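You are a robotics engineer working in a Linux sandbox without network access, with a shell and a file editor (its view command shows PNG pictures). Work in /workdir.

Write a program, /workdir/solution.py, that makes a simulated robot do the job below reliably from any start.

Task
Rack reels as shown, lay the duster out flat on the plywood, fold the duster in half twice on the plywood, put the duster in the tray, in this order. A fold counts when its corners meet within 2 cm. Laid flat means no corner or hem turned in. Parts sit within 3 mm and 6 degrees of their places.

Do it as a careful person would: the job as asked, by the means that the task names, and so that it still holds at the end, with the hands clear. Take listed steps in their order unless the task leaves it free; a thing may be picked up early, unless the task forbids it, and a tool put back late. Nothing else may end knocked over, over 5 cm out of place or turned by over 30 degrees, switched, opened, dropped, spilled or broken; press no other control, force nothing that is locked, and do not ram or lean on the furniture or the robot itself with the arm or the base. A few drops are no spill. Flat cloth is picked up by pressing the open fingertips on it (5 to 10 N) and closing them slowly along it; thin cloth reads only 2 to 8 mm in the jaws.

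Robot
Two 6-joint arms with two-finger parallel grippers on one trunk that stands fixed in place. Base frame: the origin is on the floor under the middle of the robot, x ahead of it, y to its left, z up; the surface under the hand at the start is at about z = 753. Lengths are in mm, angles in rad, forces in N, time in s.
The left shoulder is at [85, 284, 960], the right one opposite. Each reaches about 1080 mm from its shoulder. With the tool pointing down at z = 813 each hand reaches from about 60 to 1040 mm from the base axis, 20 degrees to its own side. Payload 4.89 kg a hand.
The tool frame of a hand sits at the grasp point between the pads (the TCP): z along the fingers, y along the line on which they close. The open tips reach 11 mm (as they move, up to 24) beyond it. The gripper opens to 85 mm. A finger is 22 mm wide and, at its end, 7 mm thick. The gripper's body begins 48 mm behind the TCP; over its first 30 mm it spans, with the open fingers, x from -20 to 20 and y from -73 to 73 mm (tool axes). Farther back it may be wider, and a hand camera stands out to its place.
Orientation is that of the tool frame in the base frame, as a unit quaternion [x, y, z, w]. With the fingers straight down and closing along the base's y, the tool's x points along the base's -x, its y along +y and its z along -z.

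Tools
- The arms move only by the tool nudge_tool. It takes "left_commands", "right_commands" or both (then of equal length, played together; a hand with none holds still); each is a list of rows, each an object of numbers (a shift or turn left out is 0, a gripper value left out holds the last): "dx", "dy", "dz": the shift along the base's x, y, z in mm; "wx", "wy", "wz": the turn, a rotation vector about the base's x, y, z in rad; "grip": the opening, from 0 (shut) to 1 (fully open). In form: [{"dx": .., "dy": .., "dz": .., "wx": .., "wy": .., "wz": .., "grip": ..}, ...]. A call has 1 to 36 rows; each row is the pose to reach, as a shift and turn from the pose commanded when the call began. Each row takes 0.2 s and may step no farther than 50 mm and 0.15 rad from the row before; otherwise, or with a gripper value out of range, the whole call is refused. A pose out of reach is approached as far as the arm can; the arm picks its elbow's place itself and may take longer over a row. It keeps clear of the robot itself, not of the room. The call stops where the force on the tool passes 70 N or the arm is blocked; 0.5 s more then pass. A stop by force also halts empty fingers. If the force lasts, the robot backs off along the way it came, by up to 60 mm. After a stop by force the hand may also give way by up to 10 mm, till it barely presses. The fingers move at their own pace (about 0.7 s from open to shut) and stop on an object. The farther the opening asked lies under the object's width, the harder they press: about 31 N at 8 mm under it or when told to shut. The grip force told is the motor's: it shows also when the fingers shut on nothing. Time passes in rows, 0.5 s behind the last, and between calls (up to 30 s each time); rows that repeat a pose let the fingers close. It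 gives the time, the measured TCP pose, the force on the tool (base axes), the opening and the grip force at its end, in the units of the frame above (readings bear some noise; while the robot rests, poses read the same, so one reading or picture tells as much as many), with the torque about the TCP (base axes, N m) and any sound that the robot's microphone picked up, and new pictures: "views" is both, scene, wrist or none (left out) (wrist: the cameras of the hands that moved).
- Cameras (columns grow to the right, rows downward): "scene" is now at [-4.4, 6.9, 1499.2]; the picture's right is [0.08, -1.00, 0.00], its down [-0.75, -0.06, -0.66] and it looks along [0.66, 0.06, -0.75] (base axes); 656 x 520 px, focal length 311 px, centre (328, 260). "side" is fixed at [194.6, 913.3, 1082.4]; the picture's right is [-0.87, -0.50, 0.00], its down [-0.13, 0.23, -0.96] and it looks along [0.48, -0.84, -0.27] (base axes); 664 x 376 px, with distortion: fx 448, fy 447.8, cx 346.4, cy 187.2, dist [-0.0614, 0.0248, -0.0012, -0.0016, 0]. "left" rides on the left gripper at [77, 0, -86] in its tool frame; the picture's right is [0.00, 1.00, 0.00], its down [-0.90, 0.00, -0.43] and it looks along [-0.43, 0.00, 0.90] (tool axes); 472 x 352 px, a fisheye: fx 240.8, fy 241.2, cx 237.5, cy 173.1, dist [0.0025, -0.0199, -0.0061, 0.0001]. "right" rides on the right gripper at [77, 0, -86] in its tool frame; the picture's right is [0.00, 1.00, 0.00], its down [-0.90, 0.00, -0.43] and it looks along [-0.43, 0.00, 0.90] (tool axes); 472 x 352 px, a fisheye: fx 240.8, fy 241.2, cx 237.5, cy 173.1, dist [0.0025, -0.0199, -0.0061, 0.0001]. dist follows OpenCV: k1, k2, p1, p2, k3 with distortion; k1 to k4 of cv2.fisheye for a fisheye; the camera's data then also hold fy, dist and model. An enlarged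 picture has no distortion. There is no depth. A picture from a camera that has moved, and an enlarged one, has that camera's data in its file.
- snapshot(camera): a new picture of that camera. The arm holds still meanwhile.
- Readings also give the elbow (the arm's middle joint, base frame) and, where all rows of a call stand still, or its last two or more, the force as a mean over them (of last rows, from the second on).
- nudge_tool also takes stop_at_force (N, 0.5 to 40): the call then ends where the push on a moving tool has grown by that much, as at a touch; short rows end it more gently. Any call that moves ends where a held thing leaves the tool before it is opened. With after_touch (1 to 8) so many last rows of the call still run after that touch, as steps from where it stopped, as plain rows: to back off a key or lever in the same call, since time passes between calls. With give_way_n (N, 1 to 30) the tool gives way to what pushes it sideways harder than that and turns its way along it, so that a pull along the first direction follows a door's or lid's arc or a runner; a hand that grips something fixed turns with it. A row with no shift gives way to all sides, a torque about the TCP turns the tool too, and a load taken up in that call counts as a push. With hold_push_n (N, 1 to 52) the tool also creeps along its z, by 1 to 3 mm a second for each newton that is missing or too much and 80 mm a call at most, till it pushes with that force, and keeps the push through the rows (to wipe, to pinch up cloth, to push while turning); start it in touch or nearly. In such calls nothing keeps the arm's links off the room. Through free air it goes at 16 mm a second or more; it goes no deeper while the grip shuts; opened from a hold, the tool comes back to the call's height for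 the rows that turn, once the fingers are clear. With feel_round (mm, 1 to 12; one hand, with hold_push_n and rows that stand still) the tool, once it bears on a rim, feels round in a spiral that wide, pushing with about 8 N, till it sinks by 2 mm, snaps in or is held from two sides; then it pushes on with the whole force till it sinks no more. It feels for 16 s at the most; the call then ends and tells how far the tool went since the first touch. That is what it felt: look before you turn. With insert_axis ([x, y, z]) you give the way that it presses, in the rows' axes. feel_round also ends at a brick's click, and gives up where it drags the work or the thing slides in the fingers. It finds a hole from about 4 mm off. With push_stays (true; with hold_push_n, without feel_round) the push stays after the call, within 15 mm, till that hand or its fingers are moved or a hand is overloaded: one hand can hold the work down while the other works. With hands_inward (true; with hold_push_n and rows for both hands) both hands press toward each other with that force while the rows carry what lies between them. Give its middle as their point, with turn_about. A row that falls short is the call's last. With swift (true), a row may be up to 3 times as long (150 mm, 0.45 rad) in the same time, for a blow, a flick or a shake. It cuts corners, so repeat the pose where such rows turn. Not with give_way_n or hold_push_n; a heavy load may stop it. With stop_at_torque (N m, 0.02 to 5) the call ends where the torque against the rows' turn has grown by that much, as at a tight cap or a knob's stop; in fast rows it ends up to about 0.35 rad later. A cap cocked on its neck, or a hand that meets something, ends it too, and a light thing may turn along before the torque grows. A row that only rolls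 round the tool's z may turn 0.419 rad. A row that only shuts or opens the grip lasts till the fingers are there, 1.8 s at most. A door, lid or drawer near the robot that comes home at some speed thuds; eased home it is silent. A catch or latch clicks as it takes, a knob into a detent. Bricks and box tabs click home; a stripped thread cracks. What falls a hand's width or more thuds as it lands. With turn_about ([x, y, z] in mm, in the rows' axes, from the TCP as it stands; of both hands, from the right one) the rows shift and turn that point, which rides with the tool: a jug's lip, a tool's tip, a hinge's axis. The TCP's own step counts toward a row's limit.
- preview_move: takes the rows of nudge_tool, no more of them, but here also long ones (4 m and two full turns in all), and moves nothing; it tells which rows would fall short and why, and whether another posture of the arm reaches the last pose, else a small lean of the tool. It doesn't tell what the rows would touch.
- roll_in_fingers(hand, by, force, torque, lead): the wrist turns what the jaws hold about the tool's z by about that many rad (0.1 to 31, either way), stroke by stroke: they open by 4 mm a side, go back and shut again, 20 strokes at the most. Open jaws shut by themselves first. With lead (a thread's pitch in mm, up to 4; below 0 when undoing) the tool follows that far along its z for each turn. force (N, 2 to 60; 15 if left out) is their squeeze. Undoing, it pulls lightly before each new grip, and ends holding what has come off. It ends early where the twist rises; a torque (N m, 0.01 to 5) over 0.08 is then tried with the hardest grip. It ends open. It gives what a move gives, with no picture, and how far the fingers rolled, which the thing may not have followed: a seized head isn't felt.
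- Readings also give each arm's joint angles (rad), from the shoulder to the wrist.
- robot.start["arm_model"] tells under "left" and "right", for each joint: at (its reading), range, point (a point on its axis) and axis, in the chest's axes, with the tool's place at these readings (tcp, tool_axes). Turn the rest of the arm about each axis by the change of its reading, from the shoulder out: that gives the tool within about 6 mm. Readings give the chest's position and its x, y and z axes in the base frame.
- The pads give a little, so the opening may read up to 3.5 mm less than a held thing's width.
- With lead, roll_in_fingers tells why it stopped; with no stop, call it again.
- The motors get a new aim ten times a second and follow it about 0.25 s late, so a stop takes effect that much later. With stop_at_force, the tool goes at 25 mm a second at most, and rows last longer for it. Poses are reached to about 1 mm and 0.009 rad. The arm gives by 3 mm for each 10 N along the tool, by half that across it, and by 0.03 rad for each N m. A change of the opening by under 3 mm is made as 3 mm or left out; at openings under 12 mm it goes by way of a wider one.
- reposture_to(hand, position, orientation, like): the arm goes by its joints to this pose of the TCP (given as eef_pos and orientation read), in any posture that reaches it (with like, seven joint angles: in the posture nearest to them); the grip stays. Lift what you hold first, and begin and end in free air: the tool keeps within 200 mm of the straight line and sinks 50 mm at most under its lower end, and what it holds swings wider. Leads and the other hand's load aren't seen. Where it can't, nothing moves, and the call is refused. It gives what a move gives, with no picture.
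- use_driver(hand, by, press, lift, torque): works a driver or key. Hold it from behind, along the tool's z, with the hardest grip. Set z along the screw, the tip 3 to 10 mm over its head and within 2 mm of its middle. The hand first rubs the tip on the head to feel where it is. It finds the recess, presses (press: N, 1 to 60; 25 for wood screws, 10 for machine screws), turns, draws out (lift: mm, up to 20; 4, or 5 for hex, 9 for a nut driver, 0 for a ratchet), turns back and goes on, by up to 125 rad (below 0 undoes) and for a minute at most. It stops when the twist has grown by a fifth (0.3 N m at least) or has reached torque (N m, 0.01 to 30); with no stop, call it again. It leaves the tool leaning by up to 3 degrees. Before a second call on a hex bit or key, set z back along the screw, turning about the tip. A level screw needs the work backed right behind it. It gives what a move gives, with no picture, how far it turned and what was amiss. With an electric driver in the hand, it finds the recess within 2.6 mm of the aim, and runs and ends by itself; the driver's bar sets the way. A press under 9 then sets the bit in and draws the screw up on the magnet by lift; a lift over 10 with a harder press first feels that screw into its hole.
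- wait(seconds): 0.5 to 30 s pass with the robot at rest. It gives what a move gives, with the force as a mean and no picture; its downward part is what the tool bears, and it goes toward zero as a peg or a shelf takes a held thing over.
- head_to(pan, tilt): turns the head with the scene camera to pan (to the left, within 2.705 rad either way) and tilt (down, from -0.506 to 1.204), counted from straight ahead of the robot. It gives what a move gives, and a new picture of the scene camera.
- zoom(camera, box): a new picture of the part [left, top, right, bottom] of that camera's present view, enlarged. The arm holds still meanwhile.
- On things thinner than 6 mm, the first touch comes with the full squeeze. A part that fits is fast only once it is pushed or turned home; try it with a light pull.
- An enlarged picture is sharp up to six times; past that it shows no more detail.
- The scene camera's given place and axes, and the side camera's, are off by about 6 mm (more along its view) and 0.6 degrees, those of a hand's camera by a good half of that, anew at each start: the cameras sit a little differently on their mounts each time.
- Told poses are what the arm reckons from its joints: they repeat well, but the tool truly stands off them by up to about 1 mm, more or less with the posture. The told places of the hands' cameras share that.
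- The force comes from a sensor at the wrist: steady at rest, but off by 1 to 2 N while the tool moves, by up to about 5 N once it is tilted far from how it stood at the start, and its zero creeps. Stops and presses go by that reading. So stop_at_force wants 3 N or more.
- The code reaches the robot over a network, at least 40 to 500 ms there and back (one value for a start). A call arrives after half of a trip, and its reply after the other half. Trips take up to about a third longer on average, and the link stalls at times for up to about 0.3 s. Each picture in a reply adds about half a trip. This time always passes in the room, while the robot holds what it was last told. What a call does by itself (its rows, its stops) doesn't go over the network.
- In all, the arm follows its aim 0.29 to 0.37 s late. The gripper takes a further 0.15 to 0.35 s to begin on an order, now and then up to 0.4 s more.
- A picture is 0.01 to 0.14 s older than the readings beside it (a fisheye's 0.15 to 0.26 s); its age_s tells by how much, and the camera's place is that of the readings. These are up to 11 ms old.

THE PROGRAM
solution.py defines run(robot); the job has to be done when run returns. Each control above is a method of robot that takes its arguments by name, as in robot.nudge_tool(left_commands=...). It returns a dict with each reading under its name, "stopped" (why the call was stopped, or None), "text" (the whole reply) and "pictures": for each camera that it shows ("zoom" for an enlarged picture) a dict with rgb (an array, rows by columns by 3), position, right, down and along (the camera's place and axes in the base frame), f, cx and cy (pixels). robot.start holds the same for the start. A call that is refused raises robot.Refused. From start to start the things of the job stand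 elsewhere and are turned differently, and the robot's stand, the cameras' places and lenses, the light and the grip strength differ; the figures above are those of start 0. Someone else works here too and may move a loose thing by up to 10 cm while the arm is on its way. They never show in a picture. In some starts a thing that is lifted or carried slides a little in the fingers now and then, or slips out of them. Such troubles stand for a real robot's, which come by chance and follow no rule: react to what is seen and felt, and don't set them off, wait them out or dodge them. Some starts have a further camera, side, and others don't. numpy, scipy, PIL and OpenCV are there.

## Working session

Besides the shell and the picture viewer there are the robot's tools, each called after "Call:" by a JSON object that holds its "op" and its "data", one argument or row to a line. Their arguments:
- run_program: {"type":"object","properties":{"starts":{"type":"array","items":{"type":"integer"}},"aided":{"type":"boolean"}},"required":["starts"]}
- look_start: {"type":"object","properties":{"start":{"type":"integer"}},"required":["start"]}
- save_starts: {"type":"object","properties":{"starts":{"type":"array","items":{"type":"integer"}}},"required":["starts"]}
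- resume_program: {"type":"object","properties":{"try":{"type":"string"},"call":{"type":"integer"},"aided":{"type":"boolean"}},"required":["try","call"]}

Start 0 reads:
time: 0.0
left_eef_pos: [522.4, 368.2, 1054.6]
left_orientation: [-0.001, 1.0, 0.001, 0.001]
left_force: [0.0, 0.0, 0.0]
left_moment: [0.0, 0.0, 0.0]
left_finger_gap: 85.1
left_grip_force: 0.1
left_joint angles: [-0.18, -0.087, 0.0, 1.881, 1.796, 1.573, -0.178]
left_elbow: [25.2, 406.8, 1383.0]
right_eef_pos: [559.7, -31.4, 996.4]
right_orientation: [0.0, 1.0, 0.0, 0.0]
right_force: [0.0, 0.0, 0.0]
right_moment: [0.0, 0.0, 0.0]
right_finger_gap: 85.1
right_grip_force: 0.0
right_joint angles: [0.449, 0.349, 0.0, 1.534, 1.883, 1.571, 0.449]
right_elbow: [188.0, -350.9, 1358.9]
chest position: [0.1, 0.0, 960.0]
chest axes: [[1.0, 0.0, 0.0], [0.0, 1.0, 0.0], [0.0, 0.0, 1.0]]
head pan, tilt: [0.084, 0.853]
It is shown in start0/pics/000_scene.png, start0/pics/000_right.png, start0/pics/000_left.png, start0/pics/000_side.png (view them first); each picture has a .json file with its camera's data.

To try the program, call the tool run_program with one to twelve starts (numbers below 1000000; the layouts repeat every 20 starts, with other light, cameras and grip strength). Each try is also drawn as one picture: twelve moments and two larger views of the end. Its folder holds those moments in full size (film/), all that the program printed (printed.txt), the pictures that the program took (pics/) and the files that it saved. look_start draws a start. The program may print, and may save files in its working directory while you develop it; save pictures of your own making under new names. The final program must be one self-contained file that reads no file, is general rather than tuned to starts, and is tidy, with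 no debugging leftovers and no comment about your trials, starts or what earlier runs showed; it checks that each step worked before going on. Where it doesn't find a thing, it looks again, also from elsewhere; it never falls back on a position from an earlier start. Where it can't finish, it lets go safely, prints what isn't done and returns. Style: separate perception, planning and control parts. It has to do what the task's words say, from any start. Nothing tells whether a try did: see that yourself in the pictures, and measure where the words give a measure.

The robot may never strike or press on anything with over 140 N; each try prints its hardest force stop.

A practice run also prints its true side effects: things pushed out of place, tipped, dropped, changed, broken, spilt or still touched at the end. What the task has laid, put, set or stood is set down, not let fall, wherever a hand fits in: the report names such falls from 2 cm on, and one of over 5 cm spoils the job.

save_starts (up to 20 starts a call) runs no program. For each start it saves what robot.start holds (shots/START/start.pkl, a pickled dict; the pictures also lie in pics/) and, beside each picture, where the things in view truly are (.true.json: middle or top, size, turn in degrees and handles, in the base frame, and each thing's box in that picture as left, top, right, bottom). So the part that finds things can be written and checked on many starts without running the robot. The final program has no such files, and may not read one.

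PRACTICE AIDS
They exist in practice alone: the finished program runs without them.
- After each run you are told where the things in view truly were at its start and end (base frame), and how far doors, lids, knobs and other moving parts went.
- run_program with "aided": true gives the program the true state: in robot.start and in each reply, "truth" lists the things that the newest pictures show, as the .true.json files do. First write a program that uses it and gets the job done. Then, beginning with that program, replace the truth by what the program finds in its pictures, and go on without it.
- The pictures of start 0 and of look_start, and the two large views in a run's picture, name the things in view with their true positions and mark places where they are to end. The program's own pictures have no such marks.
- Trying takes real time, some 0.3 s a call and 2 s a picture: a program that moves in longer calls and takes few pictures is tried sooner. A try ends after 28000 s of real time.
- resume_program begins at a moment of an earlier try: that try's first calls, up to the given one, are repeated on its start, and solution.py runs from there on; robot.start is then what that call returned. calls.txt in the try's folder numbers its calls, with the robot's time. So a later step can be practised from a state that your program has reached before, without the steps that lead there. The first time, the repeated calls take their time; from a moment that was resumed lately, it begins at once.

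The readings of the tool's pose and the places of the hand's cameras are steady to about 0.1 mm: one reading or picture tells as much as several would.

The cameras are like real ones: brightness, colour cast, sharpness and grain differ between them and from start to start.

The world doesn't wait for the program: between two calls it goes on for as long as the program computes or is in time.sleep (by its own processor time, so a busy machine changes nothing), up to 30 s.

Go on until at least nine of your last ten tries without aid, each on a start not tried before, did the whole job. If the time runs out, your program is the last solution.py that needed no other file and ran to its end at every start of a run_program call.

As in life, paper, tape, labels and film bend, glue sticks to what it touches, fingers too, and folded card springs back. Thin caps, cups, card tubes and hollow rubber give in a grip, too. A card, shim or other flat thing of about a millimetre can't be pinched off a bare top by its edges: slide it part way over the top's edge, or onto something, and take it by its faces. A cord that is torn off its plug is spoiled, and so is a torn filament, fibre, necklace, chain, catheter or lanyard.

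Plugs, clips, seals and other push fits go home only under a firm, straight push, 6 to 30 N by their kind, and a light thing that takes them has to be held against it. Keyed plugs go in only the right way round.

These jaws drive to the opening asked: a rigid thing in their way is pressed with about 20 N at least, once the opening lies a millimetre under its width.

```bash
cd /workdir; ls -laR . | head -60; for f in start0/pics/*.json; do echo $f; cat $f; echo; done; nproc; free -g; python3 -c "import cv2, numpy, scipy; print(cv2.__version__, numpy.__version__, scipy.__version__)"
```

```text
.:
total 16
drwxr-xr-x  4 agent agent 4096 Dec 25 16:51 .
drwxr-xr-x 22 root  root  4096 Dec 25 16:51 ..
drwxr-xr-x  2 agent agent 4096 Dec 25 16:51 pics
drwxr-xr-x  3 agent agent 4096 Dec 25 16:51 start0

./pics:
total 8
drwxr-xr-x 2 agent agent 4096 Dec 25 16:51 .
drwxr-xr-x 4 agent agent 4096 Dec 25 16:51 ..

./start0:
total 12
drwxr-xr-x 3 agent agent 4096 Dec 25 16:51 .
drwxr-xr-x 4 agent agent 4096 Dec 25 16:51 ..
drwxr-xr-x 2 agent agent 4096 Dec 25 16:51 pics

./start0/pics:
total 1504
drwxr-xr-x 2 agent agent   4096 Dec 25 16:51 .
drwxr-xr-x 3 agent agent   4096 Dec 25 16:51 ..
-rw-r--r-- 1 agent agent    270 Jan  1  1970 000_left.json
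-rw-r--r-- 1 agent agent 292004 Jan  1  1970 000_left.png
-rw-r--r-- 1 agent agent    272 Jan  1  1970 000_right.json
-rw-r--r-- 1 agent agent 274405 Jan  1  1970 000_right.png
-rw-r--r-- 1 agent agent    193 Jan  1  1970 000_scene.json
-rw-r--r-- 1 agent agent 559114 Jan  1  1970 000_scene.png
-rw-r--r-- 1 agent agent    276 Jan  1  1970 000_side.json
-rw-r--r-- 1 agent agent 381582 Jan  1  1970 000_side.png
start0/pics/000_left.json
{"position": [446.8, 368.3, 1139.5], "right": [-0.0023, 1.0, 0.0016], "down": [0.9016, 0.0014, 0.4326], "along": [0.4326, 0.0025, -0.9016], "f": 240.8, "cx": 237.5, "cy": 173.1, "fy": 241.2, "dist": [0.0025, -0.0199, -0.0061, 0.0001], "model": "fisheye", "age_s": 0.196}
start0/pics/000_right.json
{"position": [482.9, -31.1, 1082.5], "right": [-0.0003, 1.0, -0.0005], "down": [0.9023, 0.0005, 0.4309], "along": [0.4309, -0.0002, -0.9023], "f": 240.8, "cx": 237.5, "cy": 173.1, "fy": 241.2, "dist": [0.0025, -0.0199, -0.0061, 0.0001], "model": "fisheye", "age_s": 0.229}
start0/pics/000_scene.json
{"position": [-4.4, 6.9, 1499.2], "right": [0.0845, -0.9964, 0.0], "down": [-0.7506, -0.0637, -0.6576], "along": [0.6553, 0.0556, -0.7533], "f": 311.0, "cx": 328.0, "cy": 260.0, "age_s": 0.047}
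start0/pics/000_side.json
{"position": [194.6, 913.3, 1082.4], "right": [-0.8675, -0.4974, 0.0], "down": [-0.132, 0.2303, -0.9641], "along": [0.4795, -0.8364, -0.2655], "f": 448.0, "cx": 346.4, "cy": 187.2, "fy": 447.8, "dist": [-0.0614, 0.0248, -0.0012, -0.0016, 0], "model": "radial", "age_s": 0.096}
2
               total        used        free      shared  buff/cache   available
Mem:               3           0           3           0           0           3
Swap:              0           0           0
4.12.0 2.3.5 1.16.1
```

View /workdir/start0/pics/000_scene.png

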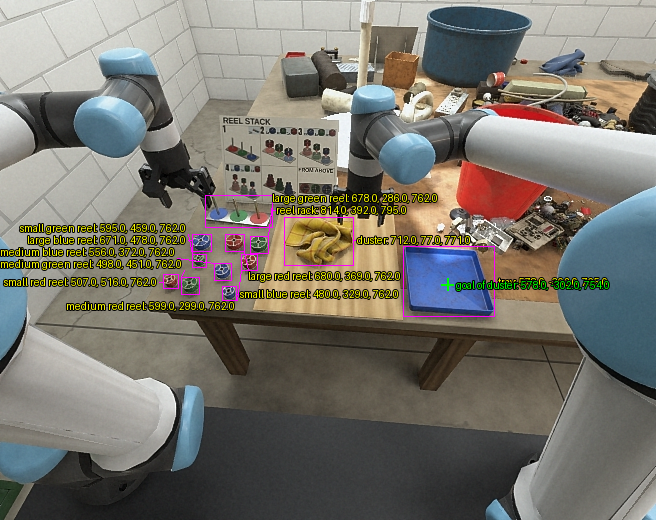

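View /workdir/start0/pics/000_right.png

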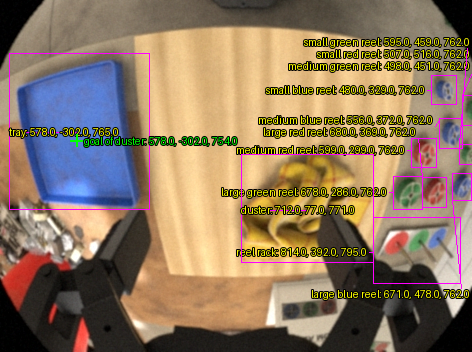

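View /workdir/start0/pics/000_left.png

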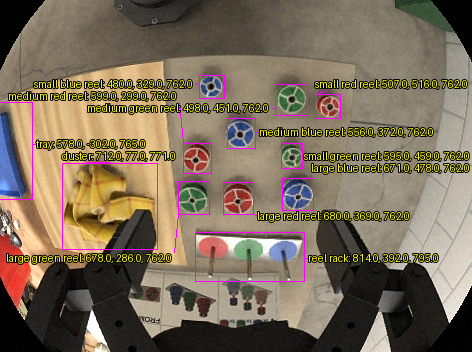

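View /workdir/start0/pics/000_side.png

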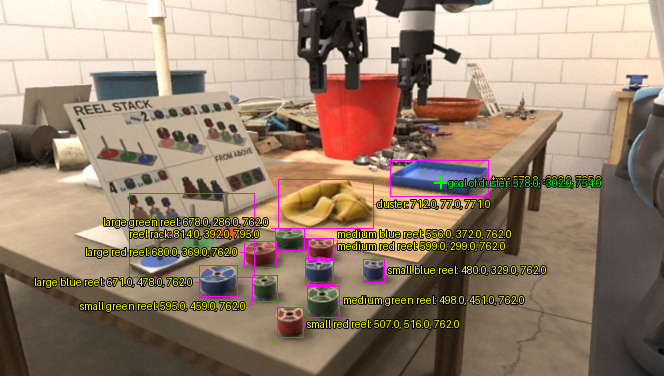

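Call:
{"op": "save_starts", "data": {
  "starts": [0,1,2,3,4,5,6,7,8,9,10,11,12,13,14,15,16,17,18,19]
}}

```text
shots/0: start.pkl, pics/000_scene.true.json, pics/000_right.true.json, pics/000_left.true.json, pics/000_side.true.json
shots/1: start.pkl, pics/000_scene.true.json, pics/000_right.true.json, pics/000_left.true.json, pics/000_side.true.json
shots/2: start.pkl, pics/000_scene.true.json, pics/000_right.true.json, pics/000_left.true.json, pics/000_side.true.json
shots/3: start.pkl, pics/000_scene.true.json, pics/000_right.true.json, pics/000_left.true.json, pics/000_side.true.json
shots/4: start.pkl, pics/000_scene.true.json, pics/000_right.true.json, pics/000_left.true.json, pics/000_side.true.json
shots/5: start.pkl, pics/000_scene.true.json, pics/000_right.true.json, pics/000_left.true.json, pics/000_side.true.json
shots/6: start.pkl, pics/000_scene.true.json, pics/000_right.true.json, pics/000_left.true.json, pics/000_side.true.json
shots/7: start.pkl, pics/000_scene.true.json, pics/000_right.true.json, pics/000_left.true.json, pics/000_side.true.json
shots/8: start.pkl, pics/000_scene.true.json, pics/000_right.true.json, pics/000_left.true.json, pics/000_side.true.json
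shots/9: start.pkl, pics/000_scene.true.json, pics/000_right.true.json, pics/000_left.true.json, pics/000_side.true.json
shots/10: start.pkl, pics/000_scene.true.json, pics/000_right.true.json, pics/000_left.true.json, pics/000_side.true.json
shots/11: start.pkl, pics/000_scene.true.json, pics/000_right.true.json, pics/000_left.true.json, pics/000_side.true.json
shots/12: start.pkl, pics/000_scene.true.json, pics/000_right.true.json, pics/000_left.true.json, pics/000_side.true.json
shots/13: start.pkl, pics/000_scene.true.json, pics/000_right.true.json, pics/000_left.true.json, pics/000_side.true.json
shots/14: start.pkl, pics/000_scene.true.json, pics/000_right.true.json, pics/000_left.true.json, pics/000_side.true.json
shots/15: start.pkl, pics/000_scene.true.json, pics/000_right.true.json, pics/000_left.true.json, pics/000_side.true.json
shots/16: start.pkl, pics/000_scene.true.json, pics/000_right.true.json, pics/000_left.true.json, pics/000_side.true.json
shots/17: start.pkl, pics/000_scene.true.json, pics/000_right.true.json, pics/000_left.true.json, pics/000_side.true.json
shots/18: start.pkl, pics/000_scene.true.json, pics/000_right.true.json, pics/000_left.true.json, pics/000_side.true.json
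shots/19: start.pkl, pics/000_scene.true.json, pics/000_right.true.json, pics/000_left.true.json, pics/000_side.true.json
```

```bash
cd /workdir; ls shots/0 shots/0/pics; cat shots/0/pics/000_scene.true.json; echo; python3 -c "
import pickle
d=pickle.load(open('shots/0/start.pkl','rb'))
for k,v in d.items():
    if k=='pictures':
        for c,p in v.items(): print(c,{a:(b.shape if hasattr(b,'shape') else b) for a,b in p.items()})
    else: print(k, repr(v))
"
```

```text
shots/0:
pics
start.pkl

shots/0/pics:
000_left.json
000_left.png
000_left.true.json
000_right.json
000_right.png
000_right.true.json
000_scene.json
000_scene.png
000_scene.true.json
000_side.json
000_side.png
000_side.true.json
{"time_s": 0.0, "things": [{"name": "reel rack", "centre": [814.0, 392.0, 795.0], "size": [230.0, 70.0, 90.0], "yaw": 85.0, "tilt": 0, "foot_top_z": [750.0, 840.0], "box": [205, 195, 272, 227]}, {"name": "large red reel", "centre": [680.0, 369.0, 762.0], "size": [54.0, 54.0, 24.0], "yaw": -77.0, "tilt": 0, "foot_top_z": [750.0, 774.0], "box": [225, 234, 244, 251]}, {"name": "large green reel", "centre": [678.0, 286.0, 762.0], "size": [54.0, 54.0, 24.0], "yaw": -169.0, "tilt": 0, "foot_top_z": [750.0, 774.0], "box": [250, 236, 268, 253]}, {"name": "large blue reel", "centre": [671.0, 478.0, 762.0], "size": [54.0, 54.0, 24.0], "yaw": -104.0, "tilt": 0, "foot_top_z": [750.0, 774.0], "box": [192, 234, 211, 251]}, {"name": "medium red reel", "centre": [599.0, 299.0, 762.0], "size": [44.0, 44.0, 24.0], "yaw": -101.0, "tilt": 0, "foot_top_z": [750.0, 774.0], "box": [241, 254, 257, 270]}, {"name": "medium green reel", "centre": [498.0, 451.0, 762.0], "size": [44.0, 44.0, 24.0], "yaw": -20.0, "tilt": 0, "foot_top_z": [750.0, 774.0], "box": [181, 277, 199, 294]}, {"name": "medium blue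 reel", "centre": [556.0, 372.0, 762.0], "size": [44.0, 44.0, 24.0], "yaw": 31.0, "tilt": 0, "foot_top_z": [750.0, 774.0], "box": [214, 263, 231, 280]}, {"name": "small red reel", "centre": [507.0, 516.0, 762.0], "size": [34.0, 34.0, 24.0], "yaw": 79.0, "tilt": 0, "foot_top_z": [750.0, 774.0], "box": [163, 274, 178, 288]}, {"name": "small green reel", "centre": [595.0, 459.0, 762.0], "size": [34.0, 34.0, 24.0], "yaw": 118.0, "tilt": 0, "foot_top_z": [750.0, 774.0], "box": [192, 254, 206, 267]}, {"name": "small blue reel", "centre": [480.0, 329.0, 762.0], "size": [34.0, 34.0, 24.0], "yaw": -114.0, "tilt": 0, "foot_top_z": [750.0, 774.0], "box": [222, 286, 236, 300]}, {"name": "duster", "centre": [712.0, 77.0, 771.0], "corners": [[818.0, -20.0, 758.0], [787.0, 176.0, 771.0], [689.0, 206.0, 757.0], [629.0, 36.0, 761.0]], "top_z": 807.0, "own_corners": [[668.0, 107.0, 756.0], [689.0, 0.0, 756.0], [818.0, -20.0, 758.0], [689.0, 206.0, 757.0]], "lies_open": 0.36, "box": [284, 217, 353, 265]}, {"name": "plywood", "top": [655.0, 40.0, 753.0], "size": [416.0, 436.0], "yaw": -90.0}, {"name": "tray", "top": [578.0, -302.0, 754.0], "size": [218.0, 218.0], "yaw": -90.0}, {"name": "tray", "centre": [578.0, -302.0, 765.0], "size": [226.0, 226.0, 30.0], "yaw": -90.0, "tilt": 0, "foot_top_z": [750.0, 780.0], "box": [403, 246, 494, 316]}]}
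stopped None
text 'time: 0.0\nleft_eef_pos: [522.4, 368.2, 1054.6]\nleft_orientation: [-0.001, 1.0, 0.001, 0.001]\nleft_force: [0.0, 0.0, 0.0]\nleft_moment: [0.0, 0.0, 0.0]\nleft_finger_gap: 85.1\nleft_grip_force: 0.1\nleft_joint angles: [-0.18, -0.087, 0.0, 1.881, 1.796, 1.573, -0.178]\nleft_elbow: [25.2, 406.8, 1383.0]\nright_eef_pos: [559.7, -31.4, 996.4]\nright_orientation: [0.0, 1.0, 0.0, 0.0]\nright_force: [0.0, 0.0, 0.0]\nright_moment: [0.0, 0.0, 0.0]\nright_finger_gap: 85.1\nright_grip_force: 0.0\nright_joint angles: [0.449, 0.349, 0.0, 1.534, 1.883, 1.571, 0.449]\nright_elbow: [188.0, -350.9, 1358.9]\nchest position: [0.1, 0.0, 960.0]\nchest axes: [[1.0, 0.0, 0.0], [0.0, 1.0, 0.0], [0.0, 0.0, 1.0]]\nhead pan, tilt: [0.084, 0.853]'
time 0.0
left_eef_pos [522.4, 368.2, 1054.6]
left_orientation [-0.001, 1.0, 0.001, 0.001]
left_force [0.0, 0.0, 0.0]
left_moment [0.0, 0.0, 0.0]
left_finger_gap 85.1
left_grip_force 0.1
left_joint angles [-0.18, -0.087, 0.0, 1.881, 1.796, 1.573, -0.178]
left_elbow [25.2, 406.8, 1383.0]
right_eef_pos [559.7, -31.4, 996.4]
right_orientation [0.0, 1.0, 0.0, 0.0]
right_force [0.0, 0.0, 0.0]
right_moment [0.0, 0.0, 0.0]
right_finger_gap 85.1
right_grip_force 0.0
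right_joint angles [0.449, 0.349, 0.0, 1.534, 1.883, 1.571, 0.449]
right_elbow [188.0, -350.9, 1358.9]
chest position [0.1, 0.0, 960.0]
chest axes [[1.0, 0.0, 0.0], [0.0, 1.0, 0.0], [0.0, 0.0, 1.0]]
head pan, tilt [0.084, 0.853]
scene {'position': (3,), 'right': (3,), 'down': (3,), 'along': (3,), 'f': 311.0, 'cx': 328.0, 'cy': 260.0, 'age_s': 0.047, 'rgb': (520, 656, 3)}
right {'position': (3,), 'right': (3,), 'down': (3,), 'along': (3,), 'f': 240.8, 'cx': 237.5, 'cy': 173.1, 'fy': 241.2, 'dist': (4,), 'model': 'fisheye', 'age_s': 0.229, 'rgb': (352, 472, 3)}
left {'position': (3,), 'right': (3,), 'down': (3,), 'along': (3,), 'f': 240.8, 'cx': 237.5, 'cy': 173.1, 'fy': 241.2, 'dist': (4,), 'model': 'fisheye', 'age_s': 0.196, 'rgb': (352, 472, 3)}
side {'position': (3,), 'right': (3,), 'down': (3,), 'along': (3,), 'f': 448.0, 'cx': 346.4, 'cy': 187.2, 'fy': 447.8, 'dist': (5,), 'model': 'radial', 'age_s': 0.096, 'rgb': (376, 664, 3)}
arm_model {'left': {'at': [-0.17942, -0.08674, 0.0, 1.88112, 1.79629, 1.57219, -0.1775], 'range': [[-2.96706, 2.96706], [-1.65806, 1.95477], [0.0, 0.0], [0.03491, 2.86234], [-1.15192, 4.76475], [-2.96706, 2.96706], [-3.05433, 3.05433]], 'point': [[60.0, 420.0, 0.0], [84.6, 284.2, 0.0], [84.6, 284.2, 0.0], [25.1, 406.5, 423.4], [401.2, 474.8, 336.5], [423.8, 349.8, 336.5], [522.4, 367.8, 236.7]], 'axis': [[0.0, 0.0, -1.0], [-0.1784, 0.984, 0.0], [0.0, 0.0, 0.0], [-0.1784, 0.984, 0.0], [0.1784, -0.984, 0.0], [0.984, 0.1784, 0.002], [-0.0017, -0.0017, 1.0]], 'slides': [False, False, False, False, False, False, False], 'tcp': [522.6, 368.1, 94.6], 'tool_axes': [[-1.0, -0.0019, -0.0017], [-0.0019, 1.0, 0.0017], [0.0017, 0.0017, -1.0]]}, 'right': {'at': [0.4482, 0.34994, 0.0, 1.53414, 1.88408, 1.57115, 0.4482], 'range': [[-2.96706, 2.96706], [-1.65806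, 1.95477], [0.0, 0.0], [0.03491, 2.86234], [-1.15192, 4.76475], [-2.96706, 2.96706], [-3.05433, 3.05433]], 'point': [[60.0, -420.0, 0.0], [0.2, -295.6, 0.0], [0.2, -295.6, 0.0], [188.3, -350.6, 399.2], [524.4, -189.0, 278.4], [469.3, -74.5, 278.4], [559.5, -31.2, 178.4]], 'axis': [[0.0, 0.0, 1.0], [-0.4333, 0.9012, 0.0], [0.0, 0.0, 0.0], [-0.4333, 0.9012, 0.0], [0.4333, -0.9012, 0.0], [-0.9012, -0.4333, 0.0], [0.0001, -0.0004, -1.0]], 'slides': [False, False, False, False, False, False, False], 'tcp': [559.5, -31.3, 36.4], 'tool_axes': [[-1.0, 0.0, -0.0001], [0.0, 1.0, -0.0004], [0.0001, -0.0004, -1.0]]}}
```

```bash
cd /workdir; mkdir -p dev; python3 -c "
import pickle, numpy as np, cv2
ims=[]
for s in range(20):
    d=pickle.load(open(f'shots/{s}/start.pkl','rb'))
    im=d['pictures']['scene']['rgb'].copy()
    cv2.putText(im,str(s),(10,40),0,1.2,(255,0,0),3)
    ims.append(im)
for k in range(0,20,6):
    sub=ims[k:k+6]
    while len(sub)<6: sub.append(np.zeros_like(ims[0]))
    m=np.vstack([np.hstack(sub[:3]),np.hstack(sub[3:])])
    cv2.imwrite(f'dev/m{k}.png',m[...,::-1])
"
```

```text
(no output)
```

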